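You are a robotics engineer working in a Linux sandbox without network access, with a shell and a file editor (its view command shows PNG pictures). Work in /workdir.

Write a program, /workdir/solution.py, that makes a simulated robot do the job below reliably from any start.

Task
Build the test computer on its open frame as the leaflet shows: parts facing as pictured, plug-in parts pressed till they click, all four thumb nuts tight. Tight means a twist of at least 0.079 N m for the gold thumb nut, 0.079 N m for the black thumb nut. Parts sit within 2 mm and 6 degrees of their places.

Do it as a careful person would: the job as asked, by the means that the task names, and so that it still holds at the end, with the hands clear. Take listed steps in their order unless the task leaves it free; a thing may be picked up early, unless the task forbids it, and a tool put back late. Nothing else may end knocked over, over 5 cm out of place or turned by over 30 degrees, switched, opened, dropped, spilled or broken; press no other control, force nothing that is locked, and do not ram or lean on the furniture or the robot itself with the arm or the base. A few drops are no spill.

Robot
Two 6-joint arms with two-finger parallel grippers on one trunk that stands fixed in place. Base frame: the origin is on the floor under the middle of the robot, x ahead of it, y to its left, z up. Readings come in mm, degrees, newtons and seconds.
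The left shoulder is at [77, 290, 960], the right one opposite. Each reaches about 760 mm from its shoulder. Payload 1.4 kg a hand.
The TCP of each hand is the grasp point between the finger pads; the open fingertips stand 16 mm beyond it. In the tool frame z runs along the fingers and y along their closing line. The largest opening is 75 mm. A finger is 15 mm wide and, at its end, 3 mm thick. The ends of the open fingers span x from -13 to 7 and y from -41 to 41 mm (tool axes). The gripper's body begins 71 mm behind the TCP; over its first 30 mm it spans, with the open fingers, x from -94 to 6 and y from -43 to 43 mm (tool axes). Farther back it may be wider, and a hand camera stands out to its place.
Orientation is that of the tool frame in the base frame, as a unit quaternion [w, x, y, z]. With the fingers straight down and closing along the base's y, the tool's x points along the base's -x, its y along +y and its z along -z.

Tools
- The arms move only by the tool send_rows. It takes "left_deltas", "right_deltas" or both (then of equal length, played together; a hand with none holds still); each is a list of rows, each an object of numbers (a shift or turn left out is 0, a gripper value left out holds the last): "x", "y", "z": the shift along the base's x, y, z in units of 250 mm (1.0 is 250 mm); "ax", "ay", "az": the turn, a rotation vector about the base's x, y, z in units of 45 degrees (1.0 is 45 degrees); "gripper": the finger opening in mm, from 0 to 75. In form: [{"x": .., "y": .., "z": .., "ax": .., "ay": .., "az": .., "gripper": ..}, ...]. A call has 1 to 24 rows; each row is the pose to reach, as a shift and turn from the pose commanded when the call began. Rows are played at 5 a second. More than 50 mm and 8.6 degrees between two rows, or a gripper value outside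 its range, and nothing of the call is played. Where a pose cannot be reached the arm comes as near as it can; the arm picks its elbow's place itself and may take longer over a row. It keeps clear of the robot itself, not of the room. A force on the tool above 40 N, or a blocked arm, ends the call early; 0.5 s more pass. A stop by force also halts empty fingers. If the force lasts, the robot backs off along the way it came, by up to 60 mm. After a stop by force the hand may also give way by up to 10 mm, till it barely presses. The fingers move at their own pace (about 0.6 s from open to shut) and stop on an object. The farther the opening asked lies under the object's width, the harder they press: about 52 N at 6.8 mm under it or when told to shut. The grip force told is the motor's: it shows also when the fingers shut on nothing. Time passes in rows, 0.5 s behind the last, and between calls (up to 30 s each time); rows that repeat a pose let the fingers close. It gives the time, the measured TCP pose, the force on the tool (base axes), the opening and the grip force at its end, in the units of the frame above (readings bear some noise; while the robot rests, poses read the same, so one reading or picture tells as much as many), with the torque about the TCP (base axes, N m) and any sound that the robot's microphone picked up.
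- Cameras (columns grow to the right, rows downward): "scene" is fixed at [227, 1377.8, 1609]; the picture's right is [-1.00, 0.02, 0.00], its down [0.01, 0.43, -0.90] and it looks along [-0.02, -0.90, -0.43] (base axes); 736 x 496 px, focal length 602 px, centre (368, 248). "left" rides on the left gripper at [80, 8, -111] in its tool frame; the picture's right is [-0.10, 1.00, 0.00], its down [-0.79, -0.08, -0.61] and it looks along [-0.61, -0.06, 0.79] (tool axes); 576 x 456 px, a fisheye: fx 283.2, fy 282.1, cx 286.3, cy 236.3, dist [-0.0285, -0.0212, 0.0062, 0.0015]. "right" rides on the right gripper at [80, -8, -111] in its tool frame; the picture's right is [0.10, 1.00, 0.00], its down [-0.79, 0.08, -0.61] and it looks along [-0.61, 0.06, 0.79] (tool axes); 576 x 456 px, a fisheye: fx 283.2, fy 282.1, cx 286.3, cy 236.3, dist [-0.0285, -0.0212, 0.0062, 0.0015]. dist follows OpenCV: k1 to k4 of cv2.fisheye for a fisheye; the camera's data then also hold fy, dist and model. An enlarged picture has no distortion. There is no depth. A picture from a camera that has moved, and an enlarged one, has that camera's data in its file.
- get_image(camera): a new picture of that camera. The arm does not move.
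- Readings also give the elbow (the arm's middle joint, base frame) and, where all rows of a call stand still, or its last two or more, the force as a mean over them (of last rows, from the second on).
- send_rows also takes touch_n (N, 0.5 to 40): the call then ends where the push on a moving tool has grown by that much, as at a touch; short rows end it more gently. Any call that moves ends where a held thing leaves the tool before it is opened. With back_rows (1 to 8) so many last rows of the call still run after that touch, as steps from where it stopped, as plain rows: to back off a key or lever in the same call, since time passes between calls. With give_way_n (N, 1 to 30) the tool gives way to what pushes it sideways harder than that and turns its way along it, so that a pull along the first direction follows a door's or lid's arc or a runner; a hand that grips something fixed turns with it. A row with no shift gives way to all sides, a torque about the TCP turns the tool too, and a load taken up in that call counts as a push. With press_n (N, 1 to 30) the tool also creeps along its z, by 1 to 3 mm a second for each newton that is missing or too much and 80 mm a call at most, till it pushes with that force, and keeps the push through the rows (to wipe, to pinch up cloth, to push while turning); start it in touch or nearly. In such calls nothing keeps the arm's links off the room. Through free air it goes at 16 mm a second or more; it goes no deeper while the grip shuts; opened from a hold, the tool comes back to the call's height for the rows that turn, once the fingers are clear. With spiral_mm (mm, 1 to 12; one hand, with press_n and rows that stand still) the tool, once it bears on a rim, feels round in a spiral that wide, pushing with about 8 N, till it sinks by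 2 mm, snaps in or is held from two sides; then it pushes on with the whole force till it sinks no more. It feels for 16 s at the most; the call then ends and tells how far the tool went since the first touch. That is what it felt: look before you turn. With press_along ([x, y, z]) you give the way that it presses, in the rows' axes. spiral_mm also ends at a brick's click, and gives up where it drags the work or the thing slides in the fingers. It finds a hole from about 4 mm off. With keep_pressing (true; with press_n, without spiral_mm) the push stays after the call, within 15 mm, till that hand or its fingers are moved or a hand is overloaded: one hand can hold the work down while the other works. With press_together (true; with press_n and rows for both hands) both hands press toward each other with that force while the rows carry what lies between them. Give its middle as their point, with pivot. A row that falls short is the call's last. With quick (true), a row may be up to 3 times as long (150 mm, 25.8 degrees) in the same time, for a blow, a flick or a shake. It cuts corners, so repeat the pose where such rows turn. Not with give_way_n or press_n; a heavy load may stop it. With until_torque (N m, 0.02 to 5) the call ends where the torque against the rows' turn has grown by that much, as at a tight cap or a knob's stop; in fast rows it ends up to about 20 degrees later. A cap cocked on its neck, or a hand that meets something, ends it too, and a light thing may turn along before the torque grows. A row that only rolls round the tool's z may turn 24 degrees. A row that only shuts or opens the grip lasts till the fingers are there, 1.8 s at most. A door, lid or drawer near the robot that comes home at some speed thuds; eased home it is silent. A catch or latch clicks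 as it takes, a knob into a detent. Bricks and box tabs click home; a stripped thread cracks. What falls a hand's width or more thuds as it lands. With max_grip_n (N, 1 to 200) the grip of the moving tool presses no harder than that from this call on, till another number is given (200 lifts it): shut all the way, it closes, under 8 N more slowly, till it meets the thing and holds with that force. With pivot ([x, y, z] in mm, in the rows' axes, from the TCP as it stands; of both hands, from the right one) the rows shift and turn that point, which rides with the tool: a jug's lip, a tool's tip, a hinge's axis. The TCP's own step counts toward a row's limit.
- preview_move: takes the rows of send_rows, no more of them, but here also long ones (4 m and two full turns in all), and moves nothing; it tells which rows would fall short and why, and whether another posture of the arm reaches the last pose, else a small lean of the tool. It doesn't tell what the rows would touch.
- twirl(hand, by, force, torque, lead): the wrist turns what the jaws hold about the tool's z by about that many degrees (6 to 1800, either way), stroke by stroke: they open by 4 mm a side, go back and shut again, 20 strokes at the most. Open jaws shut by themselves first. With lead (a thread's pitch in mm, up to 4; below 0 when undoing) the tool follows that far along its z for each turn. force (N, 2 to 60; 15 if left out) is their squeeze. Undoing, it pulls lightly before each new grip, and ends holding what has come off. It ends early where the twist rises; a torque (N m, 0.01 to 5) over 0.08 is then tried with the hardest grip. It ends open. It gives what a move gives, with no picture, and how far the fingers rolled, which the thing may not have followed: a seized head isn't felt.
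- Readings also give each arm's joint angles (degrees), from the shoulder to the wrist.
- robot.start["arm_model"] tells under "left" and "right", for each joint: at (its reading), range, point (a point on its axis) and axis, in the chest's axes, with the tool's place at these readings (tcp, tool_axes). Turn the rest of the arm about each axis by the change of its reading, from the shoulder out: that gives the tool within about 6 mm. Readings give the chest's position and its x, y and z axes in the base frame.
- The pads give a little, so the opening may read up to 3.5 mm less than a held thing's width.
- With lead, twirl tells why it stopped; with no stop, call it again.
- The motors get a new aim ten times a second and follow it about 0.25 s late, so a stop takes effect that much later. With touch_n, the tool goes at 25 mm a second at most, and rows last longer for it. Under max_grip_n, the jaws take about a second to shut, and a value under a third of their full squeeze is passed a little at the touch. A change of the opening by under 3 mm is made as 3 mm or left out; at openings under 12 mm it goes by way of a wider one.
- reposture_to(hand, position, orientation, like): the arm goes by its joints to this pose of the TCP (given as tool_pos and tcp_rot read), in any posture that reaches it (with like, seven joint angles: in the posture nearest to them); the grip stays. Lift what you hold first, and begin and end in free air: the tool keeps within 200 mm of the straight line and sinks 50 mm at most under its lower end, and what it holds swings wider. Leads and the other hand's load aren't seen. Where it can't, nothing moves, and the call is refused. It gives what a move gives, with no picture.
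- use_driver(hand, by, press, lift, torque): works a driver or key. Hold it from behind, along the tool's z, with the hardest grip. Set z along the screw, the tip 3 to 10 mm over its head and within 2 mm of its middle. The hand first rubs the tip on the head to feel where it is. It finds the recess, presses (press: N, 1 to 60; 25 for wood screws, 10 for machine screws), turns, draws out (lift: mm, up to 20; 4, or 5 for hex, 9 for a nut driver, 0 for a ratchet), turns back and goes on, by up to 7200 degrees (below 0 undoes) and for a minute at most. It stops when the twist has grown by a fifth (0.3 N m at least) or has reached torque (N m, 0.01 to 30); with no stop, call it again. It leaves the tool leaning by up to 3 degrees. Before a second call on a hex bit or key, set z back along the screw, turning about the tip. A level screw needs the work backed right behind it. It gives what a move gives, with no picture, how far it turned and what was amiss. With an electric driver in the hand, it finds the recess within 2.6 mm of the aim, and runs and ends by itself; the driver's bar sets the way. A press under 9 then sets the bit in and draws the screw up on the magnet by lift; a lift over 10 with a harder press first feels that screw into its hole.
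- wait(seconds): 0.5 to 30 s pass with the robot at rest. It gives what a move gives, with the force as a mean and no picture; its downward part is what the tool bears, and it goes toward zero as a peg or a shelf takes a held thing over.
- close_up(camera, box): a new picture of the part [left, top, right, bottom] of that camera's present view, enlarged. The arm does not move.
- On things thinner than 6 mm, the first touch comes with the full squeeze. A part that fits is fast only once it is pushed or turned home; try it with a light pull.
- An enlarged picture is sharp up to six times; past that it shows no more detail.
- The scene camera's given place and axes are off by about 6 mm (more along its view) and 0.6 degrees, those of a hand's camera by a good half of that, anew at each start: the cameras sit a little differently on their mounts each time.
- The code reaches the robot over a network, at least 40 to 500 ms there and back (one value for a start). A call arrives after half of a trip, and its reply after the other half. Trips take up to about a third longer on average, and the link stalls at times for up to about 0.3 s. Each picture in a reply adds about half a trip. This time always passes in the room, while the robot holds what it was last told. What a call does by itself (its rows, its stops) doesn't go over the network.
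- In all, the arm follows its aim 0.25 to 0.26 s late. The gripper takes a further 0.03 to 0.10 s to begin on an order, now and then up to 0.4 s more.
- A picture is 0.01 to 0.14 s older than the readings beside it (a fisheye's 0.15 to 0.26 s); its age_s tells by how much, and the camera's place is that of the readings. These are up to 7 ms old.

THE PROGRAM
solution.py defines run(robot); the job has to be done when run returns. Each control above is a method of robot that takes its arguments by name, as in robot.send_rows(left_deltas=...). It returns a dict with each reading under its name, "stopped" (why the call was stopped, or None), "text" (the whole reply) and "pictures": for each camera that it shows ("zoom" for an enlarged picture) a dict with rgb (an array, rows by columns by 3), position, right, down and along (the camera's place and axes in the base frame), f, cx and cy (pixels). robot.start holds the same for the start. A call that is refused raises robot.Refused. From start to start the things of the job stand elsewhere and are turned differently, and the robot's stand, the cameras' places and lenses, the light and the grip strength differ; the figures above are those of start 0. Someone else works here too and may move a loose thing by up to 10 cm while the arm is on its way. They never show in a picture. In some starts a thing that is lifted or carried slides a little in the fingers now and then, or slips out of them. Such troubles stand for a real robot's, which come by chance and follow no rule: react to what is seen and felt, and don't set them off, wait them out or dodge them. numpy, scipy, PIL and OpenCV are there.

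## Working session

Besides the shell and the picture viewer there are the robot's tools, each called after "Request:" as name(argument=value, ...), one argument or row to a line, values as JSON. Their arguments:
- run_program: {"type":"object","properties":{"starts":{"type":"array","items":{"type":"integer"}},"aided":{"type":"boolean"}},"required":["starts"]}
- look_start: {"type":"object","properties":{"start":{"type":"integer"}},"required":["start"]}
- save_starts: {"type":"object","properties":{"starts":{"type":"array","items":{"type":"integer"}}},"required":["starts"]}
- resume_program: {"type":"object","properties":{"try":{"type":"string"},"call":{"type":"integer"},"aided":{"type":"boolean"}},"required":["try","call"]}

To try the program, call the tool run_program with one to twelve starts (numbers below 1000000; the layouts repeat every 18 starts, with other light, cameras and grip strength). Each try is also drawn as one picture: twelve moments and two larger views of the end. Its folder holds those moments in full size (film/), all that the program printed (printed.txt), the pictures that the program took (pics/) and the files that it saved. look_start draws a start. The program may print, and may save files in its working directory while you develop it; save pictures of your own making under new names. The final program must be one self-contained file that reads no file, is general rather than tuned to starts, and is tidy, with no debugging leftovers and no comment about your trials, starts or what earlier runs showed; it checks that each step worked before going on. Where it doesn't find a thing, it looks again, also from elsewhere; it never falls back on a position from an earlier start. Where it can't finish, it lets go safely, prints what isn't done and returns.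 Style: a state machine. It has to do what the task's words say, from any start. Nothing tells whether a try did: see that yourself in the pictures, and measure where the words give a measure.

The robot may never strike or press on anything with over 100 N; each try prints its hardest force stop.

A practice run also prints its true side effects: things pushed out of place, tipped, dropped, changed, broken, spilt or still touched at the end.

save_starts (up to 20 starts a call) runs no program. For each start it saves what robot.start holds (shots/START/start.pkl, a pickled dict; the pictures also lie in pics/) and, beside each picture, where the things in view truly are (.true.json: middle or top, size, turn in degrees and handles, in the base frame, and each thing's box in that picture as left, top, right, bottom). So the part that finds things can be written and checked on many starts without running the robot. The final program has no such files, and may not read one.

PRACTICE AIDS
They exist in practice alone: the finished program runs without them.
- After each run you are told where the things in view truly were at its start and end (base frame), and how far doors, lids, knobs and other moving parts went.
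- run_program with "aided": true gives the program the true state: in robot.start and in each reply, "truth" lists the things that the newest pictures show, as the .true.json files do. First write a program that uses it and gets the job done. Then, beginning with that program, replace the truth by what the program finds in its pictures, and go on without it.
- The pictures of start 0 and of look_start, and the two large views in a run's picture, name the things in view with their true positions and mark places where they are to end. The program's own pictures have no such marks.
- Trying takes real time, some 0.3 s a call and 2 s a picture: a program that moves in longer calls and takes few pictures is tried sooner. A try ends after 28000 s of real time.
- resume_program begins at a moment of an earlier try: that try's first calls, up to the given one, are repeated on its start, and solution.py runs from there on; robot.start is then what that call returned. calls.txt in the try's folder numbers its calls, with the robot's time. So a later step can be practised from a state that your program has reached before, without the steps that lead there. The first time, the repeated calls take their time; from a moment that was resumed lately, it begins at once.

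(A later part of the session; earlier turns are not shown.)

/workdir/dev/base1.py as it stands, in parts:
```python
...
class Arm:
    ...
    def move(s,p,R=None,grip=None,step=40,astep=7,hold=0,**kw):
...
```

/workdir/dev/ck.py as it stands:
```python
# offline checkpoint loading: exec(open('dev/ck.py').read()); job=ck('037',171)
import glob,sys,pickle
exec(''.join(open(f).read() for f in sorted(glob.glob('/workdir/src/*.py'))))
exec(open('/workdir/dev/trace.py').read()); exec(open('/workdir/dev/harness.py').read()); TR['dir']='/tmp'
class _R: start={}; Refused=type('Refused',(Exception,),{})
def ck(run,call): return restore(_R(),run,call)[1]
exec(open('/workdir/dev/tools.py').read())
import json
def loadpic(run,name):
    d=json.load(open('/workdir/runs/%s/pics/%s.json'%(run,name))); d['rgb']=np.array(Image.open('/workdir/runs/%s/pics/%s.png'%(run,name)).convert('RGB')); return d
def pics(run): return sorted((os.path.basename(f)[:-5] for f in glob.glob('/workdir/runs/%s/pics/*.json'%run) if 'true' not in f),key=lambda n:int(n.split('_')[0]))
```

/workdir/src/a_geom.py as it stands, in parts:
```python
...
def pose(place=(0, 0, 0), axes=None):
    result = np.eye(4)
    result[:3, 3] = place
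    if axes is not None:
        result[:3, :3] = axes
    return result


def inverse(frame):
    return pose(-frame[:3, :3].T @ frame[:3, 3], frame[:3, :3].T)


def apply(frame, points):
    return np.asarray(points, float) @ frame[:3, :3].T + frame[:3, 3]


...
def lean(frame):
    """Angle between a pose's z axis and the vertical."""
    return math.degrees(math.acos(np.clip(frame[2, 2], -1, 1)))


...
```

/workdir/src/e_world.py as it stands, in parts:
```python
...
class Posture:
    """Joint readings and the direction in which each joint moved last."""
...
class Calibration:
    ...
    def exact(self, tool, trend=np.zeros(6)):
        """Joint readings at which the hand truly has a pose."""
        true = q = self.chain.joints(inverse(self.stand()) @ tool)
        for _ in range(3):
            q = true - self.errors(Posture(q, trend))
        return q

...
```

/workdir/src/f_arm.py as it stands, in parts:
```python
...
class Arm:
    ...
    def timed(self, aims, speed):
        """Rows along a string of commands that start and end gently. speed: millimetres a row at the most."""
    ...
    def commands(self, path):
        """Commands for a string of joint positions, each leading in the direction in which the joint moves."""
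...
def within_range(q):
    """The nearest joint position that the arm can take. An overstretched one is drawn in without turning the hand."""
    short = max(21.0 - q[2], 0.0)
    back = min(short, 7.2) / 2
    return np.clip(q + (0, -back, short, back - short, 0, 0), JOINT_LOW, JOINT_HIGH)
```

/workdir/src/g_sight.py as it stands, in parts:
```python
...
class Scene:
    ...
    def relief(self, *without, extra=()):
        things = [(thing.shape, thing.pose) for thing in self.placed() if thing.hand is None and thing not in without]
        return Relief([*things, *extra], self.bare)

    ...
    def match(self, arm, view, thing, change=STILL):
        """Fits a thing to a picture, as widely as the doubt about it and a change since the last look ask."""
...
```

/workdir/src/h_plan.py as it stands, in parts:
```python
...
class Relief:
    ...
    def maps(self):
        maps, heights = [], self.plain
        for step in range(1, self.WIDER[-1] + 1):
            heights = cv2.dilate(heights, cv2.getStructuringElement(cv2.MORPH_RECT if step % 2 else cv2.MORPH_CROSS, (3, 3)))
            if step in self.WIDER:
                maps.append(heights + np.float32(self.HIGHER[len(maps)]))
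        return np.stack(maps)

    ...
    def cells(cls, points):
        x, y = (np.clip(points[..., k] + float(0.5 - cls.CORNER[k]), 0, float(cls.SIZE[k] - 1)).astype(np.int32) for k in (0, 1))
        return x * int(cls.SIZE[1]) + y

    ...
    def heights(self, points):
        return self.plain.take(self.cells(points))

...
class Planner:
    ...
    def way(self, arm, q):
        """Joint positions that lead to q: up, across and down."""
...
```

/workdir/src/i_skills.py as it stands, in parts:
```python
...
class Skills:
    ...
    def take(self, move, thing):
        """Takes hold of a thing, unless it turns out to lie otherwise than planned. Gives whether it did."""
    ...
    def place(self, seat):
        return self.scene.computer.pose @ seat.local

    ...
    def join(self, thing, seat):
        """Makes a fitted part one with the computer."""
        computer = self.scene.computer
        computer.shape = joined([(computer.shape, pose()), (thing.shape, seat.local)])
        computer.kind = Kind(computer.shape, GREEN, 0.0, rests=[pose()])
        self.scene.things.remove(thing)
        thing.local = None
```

View /tmp/a.png

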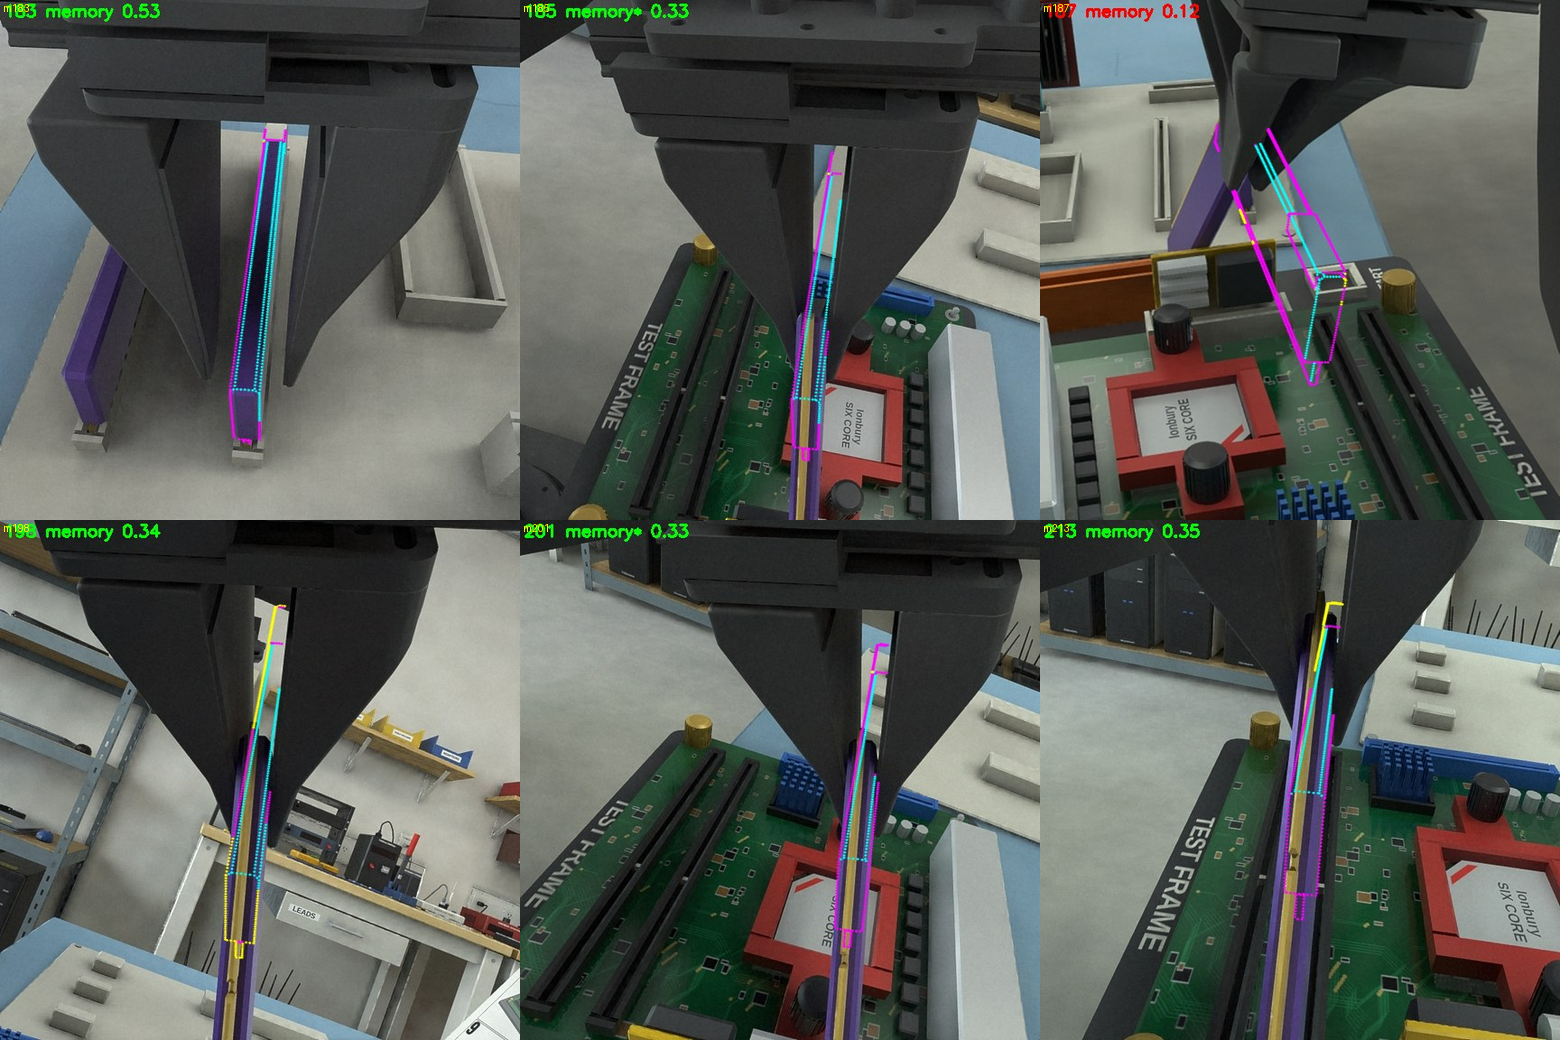

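```bash
cd /workdir && cat > /tmp/t.py <<'EOF'
exec(open('/workdir/dev/ck.py').read())
job=ck('052_start51',675); K=job.skills; arm=job.move.arm; th=job.thing; seat=job.goal
seat.local=inverse(job.scene.computer.pose)@job.move.place
tool=K.place(seat)@pose((-seat.lee,0,seat.rim+16))@inverse(th.local)
q=within_range(arm.calibration.exact(tool)); path=K.planner.way(arm,q)
print('seat',K.place(seat)[:3,3].round(1), arm.opening, inverse(th.local).round(2))
R=job.scene.relief()
rows=arm.timed(arm.commands(path),30.)
for p in rows:
    T=arm.calibration.tool(Posture(p,np.zeros(6)))@th.local; P=apply(T,th.kind.skin); print(p.round(1),T[:3,3].round(1),round(lean(T),1),(P[:,2]-R.heights(P)).min().round(), (P[:,2]-R.maps[5].take(R.cells(P))).min().round())
EOF
python3 /tmp/t.py; sed -n 673,680p runs/052_start51/calls.txt; cat runs/052_start51/ck0675.txt | sed -n 9,18p
```

```text
seat [380.8  59.8 763.6] 6.1 [[  0.    -1.     0.    -0.  ]
 [ -1.    -0.    -0.   -45.69]
 [  0.    -0.    -1.    25.99]
 [  0.     0.     0.     1.  ]]
[ 13.5  36.9  93.7  52.1  92.8 -77.6] [ 455.  -211.4  794.7] 3.0 42.0 30.0
[ 13.4  35.3  92.2  55.1  92.8 -77.6] [ 454.7 -211.6  811.1] 3.0 58.0 46.0
[ 15.2  35.5  89.3  58.   92.7 -76.2] [ 456.1 -197.6  821.5] 2.8 69.0 57.0
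[ 18.2  37.5  85.8  59.7  92.4 -73.6] [ 457.5 -172.7  821.5] 2.4 77.0 57.0
[ 21.3  39.6  82.4  61.4  92.2 -71. ] [ 457.1 -147.5  821.3] 2.1 77.0 57.0
[ 24.4  41.6  79.   63.1  91.9 -68.4] [ 454.9 -122.1  820.9] 1.7 69.0 36.0
[ 27.4  43.6  75.6  64.8  91.7 -65.8] [450.7 -96.7 820.3] 1.4 48.0 14.0
[ 30.5  45.6  72.2  66.4  91.4 -63.3] [444.7 -71.4 819.5] 1.0 18.0 6.0
[ 33.6  47.6  68.8  68.1  91.1 -60.7] [436.8 -46.4 818.5] 0.7 18.0 5.0
[ 36.6  49.6  65.3  69.8  90.9 -58.1] [427.  -21.8 817.2] 0.3 18.0 4.0
[ 39.7  51.6  61.9  71.5  90.6 -55.5] [415.3   2.2 815.8] 0.2 16.0 2.0
[ 42.8  53.6  58.5  73.1  90.4 -52.9] [401.9  25.4 814.2] 0.5 28.0 1.0
[ 45.8  55.6  55.1  74.8  90.1 -50.3] [386.8  47.8 812.4] 0.9 43.0 -1.0
[ 47.6  57.   54.5  73.9  90.  -48.8] [377.9  61.1 803.6] 0.9 34.0 18.0
[ 47.7  57.7  56.8  70.9  90.  -48.8] [377.8  61.  788. ] 0.9 18.0 2.0
[ 47.7  58.2  57.8  69.4  90.  -48.8] [377.7  60.9 779.6] 0.9 10.0 -6.0
[ 47.7  58.2  57.8  69.4  90.  -48.8] [377.7  60.9 779.6] 0.9 10.0 -6.0
673 1665.1 s send_rows
674 1666.5 s send_rows
675 1669.3 s send_rows
676 1674.2 s send_rows
677 1679.0 s send_rows
678 1679.3 s close_up
679 1680.5 s close_up
680 1684.8 s send_rows
left_elbow: [131.2, 330.0, 1218.1]
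right_tool_pos: [439.8, -260.3, 803.1]
right_tcp_rot: [0.039, 0.713, -0.7, 0.001]
right_ft_force: [0.5, 0.5, -0.6]
right_moment: [-0.04, 0.0, 0.01]
right_gripper_width: 6.1
right_gripper_force: 52.1
right_joint angles: [13.5, 38.7, 0.0, 95.0, 50.0, 92.4, -77.5]
right_elbow: [240.1, -256.9, 1165.9]
right joints allow a turn about the tool's z of: [200.0, -40.0]
```

```bash
cd /workdir && cat > /tmp/t.py <<'EOF'
import re,glob,collections,numpy as np
st=collections.defaultdict(list); bad=[]
for f in sorted(glob.glob('/workdir/runs/04[79]*/printed.txt')+glob.glob('/workdir/runs/05*/printed.txt')):
    state=None
    for l in open(f):
        if l.startswith('== checkpoint'): state=l.split()[3]
        m=re.match(r'(\d+) meas (.+?)\*? +(ok|BAD) +q([\d.]+)',l)
        if m and state in('deliver','put_down','hand_over') and m.group(2)!='frame':
            q=float(m.group(4)); st[m.group(2)].append(q)
            if q<0.44: bad.append((f.split('/')[3][:11],m.group(1),m.group(2),state[:3],q))
for k,v in st.items(): print(k,len(v),np.percentile(v,[0,5,25,50,90]).round(2))
import itertools
for k,g in itertools.groupby(bad,key=lambda b:(b[0],b[2])): print(k,' '.join('%s:%s%.2f'%(b[1],b[3][0],b[4]) for b in g))
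EOF
python3 /tmp/t.py; sed -n '/^class Match/,/^class /p' src/*.py | grep -n "good" ; sed -n '/    def match/,/    def adopt/p;/    def look_at/,/    def /p' src/g_sight.py
```

```text
gold nut 45 [0.39 0.42 0.45 0.5  0.58]
heat sink 35 [0.31 0.42 0.52 0.58 0.68]
button 17 [0.5  0.54 0.56 0.64 0.7 ]
mainboard 26 [0.65 0.66 0.66 0.67 0.69]
processor 35 [0.58 0.63 0.7  0.73 0.78]
contact frame 31 [0.67 0.68 0.7  0.72 0.75]
cooler 41 [0.52 0.54 0.66 0.71 0.75]
black nut 51 [0.42 0.53 0.56 0.62 0.66]
fan 29 [0.57 0.62 0.69 0.75 0.8 ]
card 72 [0.41 0.46 0.54 0.6  0.7 ]
power module 51 [0.39 0.44 0.46 0.51 0.69]
memory 99 [0.09 0.12 0.33 0.56 0.66]
drive 45 [0.31 0.45 0.59 0.66 0.75]
('049_start23', 'gold nut') 069:d0.43 075:d0.42 077:d0.43
('049_start24', 'power module') 159:d0.43
('050_start25', 'gold nut') 044:p0.41 068:d0.42 070:d0.39
('050_start28', 'black nut') 178:p0.42
('050_start28', 'power module') 193:h0.43 194:d0.39
('050_start28', 'card') 296:h0.42 319:h0.41
('051_start27', 'gold nut') 096:d0.43
('051_start27', 'drive') 305:h0.42 307:h0.31
('051_start34', 'heat sink') 134:d0.39
('052_start26', 'heat sink') 119:p0.31
('052_start51', 'memory') 185:d0.33 187:d0.12 189:d0.35 191:d0.11 193:d0.25 195:d0.18 197:d0.27 198:h0.34 199:h0.18 201:d0.33 203:d0.13 205:d0.34 207:d0.11 208:h0.36 209:h0.09 210:h0.42 211:h0.12 213:d0.35 215:d0.12 217:d0.34 219:d0.09 220:h0.32 221:h0.12 223:d0.35 225:d0.20 227:d0.35 229:d0.20 231:d0.34 233:d0.19 235:d0.33 237:d0.20 239:d0.31 241:d0.20 243:d0.36 245:d0.20 247:d0.37 249:d0.26 251:d0.32 253:d0.19
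    def match(self, arm, view, thing, change=STILL):
        """Fits a thing to a picture, as widely as the doubt about it and a change since the last look ask."""
        view.eye = arm.eye
        middle, radius = thing.middle, min(thing.shape.radius, 150.0)
        own = thing.rows(middle)[:, thing.slot]
        rows = thing.rows(middle) - arm.calibration.eye_rows(arm.posture, middle)
        sight = middle - view.eye[:3, 3]
        noise = variances([0.08] * 3 + [math.degrees(0.08 / radius)] * 3) + own @ change @ own.T
        noise[:3, :3] += np.outer(sight, sight) * (0.14 / radius + 1.0 / radius ** 2) ** 2
        match = Match([view], thing.shape, thing.pose, self.belief.doubt(rows) + noise, self.scenery(thing)).solve()
        match.rows, match.change, match.colours = rows, change, match.colouring()
        match.quality = math.sqrt(match.support * match.colours) * (match.count >= 8)
        match.good = match.quality >= np.interp(min(match.doubt, 0.6 * match.moved + 0.5), (1.0, 4.0), (0.3, 0.42)) and match.surprise < 7.0
        return match

    def adopt(self, thing, match):
    def look_at(self, arm, thing, change=STILL, upset=None, least=0.0):
        """Measures a thing in an enlarged picture."""
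        doubt = self.belief.doubt(thing.rows(thing.middle) - arm.calibration.eye_rows(arm.posture, thing.middle)) + change
        margin = (8.0 if upset is None else 14.0) + min(1.5 * math.sqrt(np.trace(doubt[:3, :3])), 30.0)
        return self.measure(arm, self.zoom(arm, apply(thing.pose, thing.shape.corners), margin), thing, change, upset, least)

    # ---- getting to know the cameras and the bench

    def calibrate(self, arm):
```

```bash
cd /workdir && ls && wc -l src/*.py && mkdir -p old/ctx20 && cp src/*.py old/ctx20/
```

```text
dev
dump.py
lib.py
m.py
mk.py
old
p.sh
pics
runs
shots
sims.sh
solution.py
src
start0
tab.py
   148 src/a_geom.py
    84 src/b_kin.py
   544 src/c_vision.py
   212 src/d_models.py
   114 src/d_parts.py
   184 src/e_world.py
   226 src/f_arm.py
   408 src/g_sight.py
   547 src/h_plan.py
   227 src/h_slide.py
   720 src/i_skills.py
   239 src/j_job.py
  3653 total
```

```bash
cd /workdir && cat src/f_arm.py
```

```text
# ---------------------------------------------------------------------- arms

class Trouble(Exception):
    """A step did not go as it should."""


class Arm:
    """One arm. Poses given to it are true ones: it allows for calibration, friction, load and soft joints."""

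    STIFFNESS = np.array([80.0, 80.0, 80.0, 10.0, 10.0, 10.0]) * 1000 * np.pi / 180
    LAG = np.array([0.25, 0.75, 0.6, 0.55, 0.45, 0.33])
    RUN_UP = np.array([0.35, 0.8, 0.8, 0.8, 0.7, 0.7])
    PACE = np.array([0.2, 0.12, 0.12, 0.16, 0.2, 1.0])

    def __init__(self, robot, side, belief):
        self.robot, self.side, self.chain = robot, side, Chain(side)
        self.posture, self.clicked = Posture(np.zeros(6), np.zeros(6)), False
        self.note(robot.start)
        self.aim = self.posture.q.copy()
        self.lens = View(robot.start["pictures"][side])
        self.calibration = Calibration(self.chain, inverse(self.chain.tool(self.aim)) @ self.lens.read, belief)
        self.leads = np.array([-self.LAG, self.LAG])
        self.resting = self.chain.joints(pose((350, 430 * self.chain.mirror, 1000), hand_axes(10 * self.chain.mirror, 8)))
        self.goal, self.load, self.gain, self.oriented, self.watching = self.aim.copy(), None, np.ones(3), False, False

    @property
    def tool(self):
        return self.calibration.tool(self.posture)

    @property
    def eye(self):
        return self.calibration.eye(self.posture)

    def note(self, reply):
        w, x, y, z = reply[self.side + "_tcp_rot"]
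        self.posture.q = self.chain.joints(pose(reply[self.side + "_tool_pos"], Rotation.from_quat((x, y, z, w)).as_matrix()))
        self.opening, self.force = reply[self.side + "_gripper_width"], np.array(reply[self.side + "_ft_force"])
        self.moment = np.array(reply[self.side + "_moment"])
        self.reply, self.heard = reply, " ".join(line for line in reply["text"].splitlines() if line.startswith("heard"))
        for sound in re.findall("click|snap|pop", self.heard):
            self.clicked = sound != "pop"

    def picture(self, box=None):
        if box is None:
            picture = self.robot.get_image(camera=self.side)["pictures"][self.side]
        else:
            picture = self.robot.close_up(camera=self.side, box=[float(edge) for edge in box])["pictures"]["zoom"]
        view = View(picture, gain=self.gain)
        self.posture.q = self.chain.joints(view.read @ inverse(self.calibration.mount))
        self.calibration.wander(1.0)
        view.eye = self.eye
        return view

    def yielding(self, q, force, point):
        """Degrees that the joints give way to a force at a point in the tool frame."""
        points, hinges, tool = self.chain.links(q)
        return (np.cross(apply(tool, point) - points, force) * hinges).sum(1) / self.STIFFNESS

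    def command(self, q, way):
        """The joint command under which the arm stops at q when it comes from a given side."""
        aim = q + self.leads.mean(0) + way * (self.leads[1] - self.leads[0]) / 2
        if self.load is not None:
            aim = aim + self.yielding(q, UP * self.load.kind.weight, apply(self.load.local, self.load.kind.centre))
        return aim

    def play(self, aims, opening=None, **options):
        """Sends joint commands as rows."""
        aims = [np.clip(aim, np.maximum(JOINT_LOW, (-180, -180, 16, -180, -180, -180)) + 0.1, JOINT_HIGH - 0.1) for aim in aims]
        longest = np.array([46.0, 8.2]) * (3 if options.get("quick") else 1)
        tools = [self.chain.tool(aim) for aim in (self.aim, *aims)]
        counts = [math.floor((gap(a, b) / longest).max()) + 1 for a, b in zip(tools, tools[1:])]
        aims = [aim for a, b, count in zip([self.aim, *aims], aims, counts) for aim in np.linspace(a, b, count + 1)[1:]]
        while aims:
            part, aims, start = aims[:24], aims[24:], self.chain.tool(self.aim)
            steps = [np.r_[(tool[:3, 3] - start[:3, 3]) / 250, turn_of(tool[:3, :3] @ start[:3, :3].T) / 45]
                     for tool in map(self.chain.tool, part)]
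            rows = [dict(zip(("x", "y", "z", "ax", "ay", "az"), map(float, step))) for step in steps]
            if opening is not None:
                rows[0]["gripper"] = opening
            self.note(self.robot.send_rows(**{self.side + "_deltas": rows}, **options))
            self.calibration.wander(np.abs(part[-1] - self.aim).max())
            for aim in part:
                self.posture.trend = np.clip(self.posture.trend + (aim - self.aim) / self.LAG, -1, 1)
                self.aim = aim
            if self.reply["stopped"] or "out of reach" in self.reply["text"]:
                reason = self.reply["stopped"] or "out of reach"
                self.relax()
                raise Trouble(f"the {self.side} arm was stopped: {reason}")

    def relax(self):
        """Makes the present pose the commanded one."""
        self.aim, self.goal = self.posture.q.copy(), self.posture.q.copy()
        tool = self.chain.tool(self.aim)
        x, y, z, w = Rotation.from_matrix(tool[:3, :3]).as_quat()
        self.note(self.robot.reposture_to(hand=self.side, position=tool[:3, 3].tolist(), orientation=[w, x, y, z]))

    def timed(self, aims, speed):
        """Rows along a string of commands that start and end gently. speed: millimetres a row at the most."""
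        aims = np.array([self.aim, *aims])
        shares = np.linspace(0, 1, 9)[1:, None]
        fine = np.vstack([aims[:1], *(a + shares * (b - a) for a, b in zip(aims, aims[1:]))])
        tools = [self.chain.tool(q) for q in fine]
        steps = np.c_[[gap(a, b) for a, b in zip(tools, tools[1:])], np.abs(np.diff(fine, axis=0))]
        limits = np.r_[speed, min(7.5, speed / 3), np.maximum(speed * self.PACE, 1.5)]
        clock = np.cumsum(np.r_[0.0, (steps / limits).max(1) + 1e-9])
        count = math.ceil(clock[-1]) + 2
        pace = np.minimum(np.minimum(np.arange(1, count + 1), np.arange(count, 0, -1)), 3.0)
        pace = np.full(count, 1.0) if count < 5 else pace
        while clock[-1] * pace.max() / pace.sum() > 1.0:
            pace = np.insert(pace, len(pace) // 2, pace.max())
        moments = np.cumsum(pace) / pace.sum() * clock[-1]
        rows = np.stack([np.interp(moments, clock, joint) for joint in fine.T], 1)
        return [*rows, rows[-1]]

    def commands(self, path):
        """Commands for a string of joint positions, each leading in the direction in which the joint moves."""
        aims, way, last = [], self.posture.trend, self.goal
        for q in path:
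            way = np.clip(way + (q - last) / 0.1, -1, 1)
            aims.append(self.command(q, way))
            last = q
        return aims

    def follow(self, path, speed=40.0):
        rows = self.timed(self.commands(path), speed)
        self.play(rows + rows[-1:] * 2 * (speed > 20))
        self.goal = path[-1]

    def line(self, start, end):
        """Joint positions along the straight way between two poses."""
        count = math.ceil(max(gap(start, end)) / 8) + 1
        path = [self.calibration.exact(blend(start, end, share)) for share in np.linspace(0, 1, count + 1)[1:]]
        return [within_range(q) for q in path]

    def slide(self, tool, speed=12.0):
        self.follow(self.line(self.tool, tool), speed)

    def approach(self, tool, back):
        """Comes to a pose from a little way back, with every joint running up from a known side."""
        start = within_range(self.calibration.exact(shifted(tool, back)))
        step = self.calibration.exact(tool) - start
        way = np.where(np.abs(step) > 0.15, np.sign(step), (1, 1, 1, 1, 1, self.chain.mirror))
        q = self.calibration.exact(tool, way)
        behind = q - way * np.maximum(np.abs(step), self.RUN_UP)
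        first, second, last = self.command(behind, -way), self.command(behind, way), self.command(q, way)
        count = max(4, math.ceil(norm(back) / 6))
        rows = self.timed([first], 15.0) + [second + (last - second) * share for share in np.linspace(0, 1, count + 1)]
        self.play([*rows, last])
        self.goal = q
        if (self.tool - tool)[:3, 3] @ unit(back) < 2.5:
            self.learn_leads(q, (way > 0).astype(int))

    def learn_leads(self, q, side):
        effect = self.chain.jacobian(q) * np.repeat((1.0, 2.5), 3)[:, None]
        miss = np.clip(np.linalg.solve(effect.T @ effect + 0.8 * np.eye(6), effect.T @ effect @ (q - self.posture.q)), -1, 1)
        self.leads[side, np.arange(6)] += 0.5 * miss
        self.leads[1 - side, np.arange(6)] += 0.2 * miss
        self.leads = np.clip(self.leads, [-2.4 * self.LAG, 0 * self.LAG], [0 * self.LAG, 2.4 * self.LAG])

    def strength(self, q, point):
        """The hardest downward push at a point in the tool frame that the soft joints allow."""
        far, wide = gap(self.chain.tool(q), self.chain.tool(q + self.yielding(q, -20.0 * UP, point)))
        return 20.0 * min(112.0 / far, 18.5 / wide)

    def push(self, tool, force, point, rows=5):
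        """Aims at a pose and leans toward it with a force that acts at a point in the tool frame."""
        q = self.calibration.exact(tool)
        aim = self.command(q, np.zeros(6)) + self.yielding(q, force, point)
        far, wide = gap(self.chain.tool(self.aim), self.chain.tool(aim))
        rows = max(rows, math.ceil(max(far / 30, wide / 5)))
        self.play([self.aim + (aim - self.aim) * share for share in (*np.linspace(0, 1, rows + 1)[1:], 1.0)])
        self.goal = self.posture.q.copy()

    def lean_on(self, way, sway, point):
        """Carries a push on to the hardest that the robot's own pressing gives, swings it to both sides and lets it off."""
        q = self.posture.q
        creep = apply(self.chain.tool(q + self.yielding(q, way, point)) - self.chain.tool(q), point)
        shares = np.r_[np.zeros(8), np.sin(np.linspace(0, 2 * np.pi, 16))]
        self.play([self.aim + self.yielding(q, share * sway, point) for share in shares],
                  press_n=min(35.0 * unit(creep) @ way, 30.0), press_along=unit(creep).tolist())
        trace("leant", self.force, self.heard)
        self.relax()

    def haul(self, path, force, point):
        """Moves along joint positions against a force."""
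        forces = np.broadcast_to(force, (len(path), 3))
        aims = [aim + self.yielding(q, load, point) for aim, q, load in zip(self.commands(path), path, forces)]
        self.play(self.timed(aims, 6.0))
        self.goal = self.posture.q.copy()

    def stir(self, tool, radius, force, point):
        """Presses down at a pose while going round it in ever smaller circles."""
        angles = np.radians(np.arange(0, 22 * 50, 50))
        ways = np.c_[np.cos(angles), np.sin(angles), 0 * angles]
        sizes = np.linspace(1.0, 0.25, len(ways))
        path = [self.calibration.exact(shifted(tool, radius * size * way)) for size, way in zip(sizes, ways)]
        forces = [force * (0.25 * size * np.cross(UP, way) - UP) for size, way in zip(sizes, ways)]
        aims = [aim + self.yielding(q, load, point) for aim, q, load in zip(self.commands(path), path, forces)]
        q = self.calibration.exact(tool)
        self.play([*aims, *[self.command(q, np.zeros(6)) + self.yielding(q, -force * UP, point)] * 2])
        self.goal = self.posture.q.copy()

    def spin(self, tool, angle, step, force=np.zeros(3), middle=None, opening=None):
        """Turns the hand from a pose about a vertical axis, by so many degrees a row, after setting the fingers."""
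        count, middle = math.ceil(abs(angle) / step), tool[:3, 3] if middle is None else middle
        shares = np.r_[0.5, np.arange(1.5, count + 1), count + 1] / (count + 1)
        path = [self.calibration.exact(turned_about(tool, middle, rz(angle * share))) for share in shares]
        aims = [aim + self.yielding(q, force, np.zeros(3)) for aim, q in zip(self.commands(path), path)]
        self.play([self.aim] * (opening is not None) + [*aims, aims[-1]], opening, quick=step > 7)
        self.goal = path[-1]

    def holds(self, width):
        """Whether the shut fingers stand far enough apart to have a thing of some width between them."""
        return self.opening > max(0.85 * width - 1.5, width - 7.0)

    def grip(self, opening):
        self.note(self.robot.send_rows(**{self.side + "_deltas": [{"gripper": float(np.clip(opening, 0, 75))}] * 2}))


def within_range(q):
    """The nearest joint position that the arm can take. An overstretched one is drawn in without turning the hand."""
    short = max(21.0 - q[2], 0.0)
    back = min(short, 7.2) / 2
    return np.clip(q + (0, -back, short, back - short, 0, 0), JOINT_LOW, JOINT_HIGH)
```

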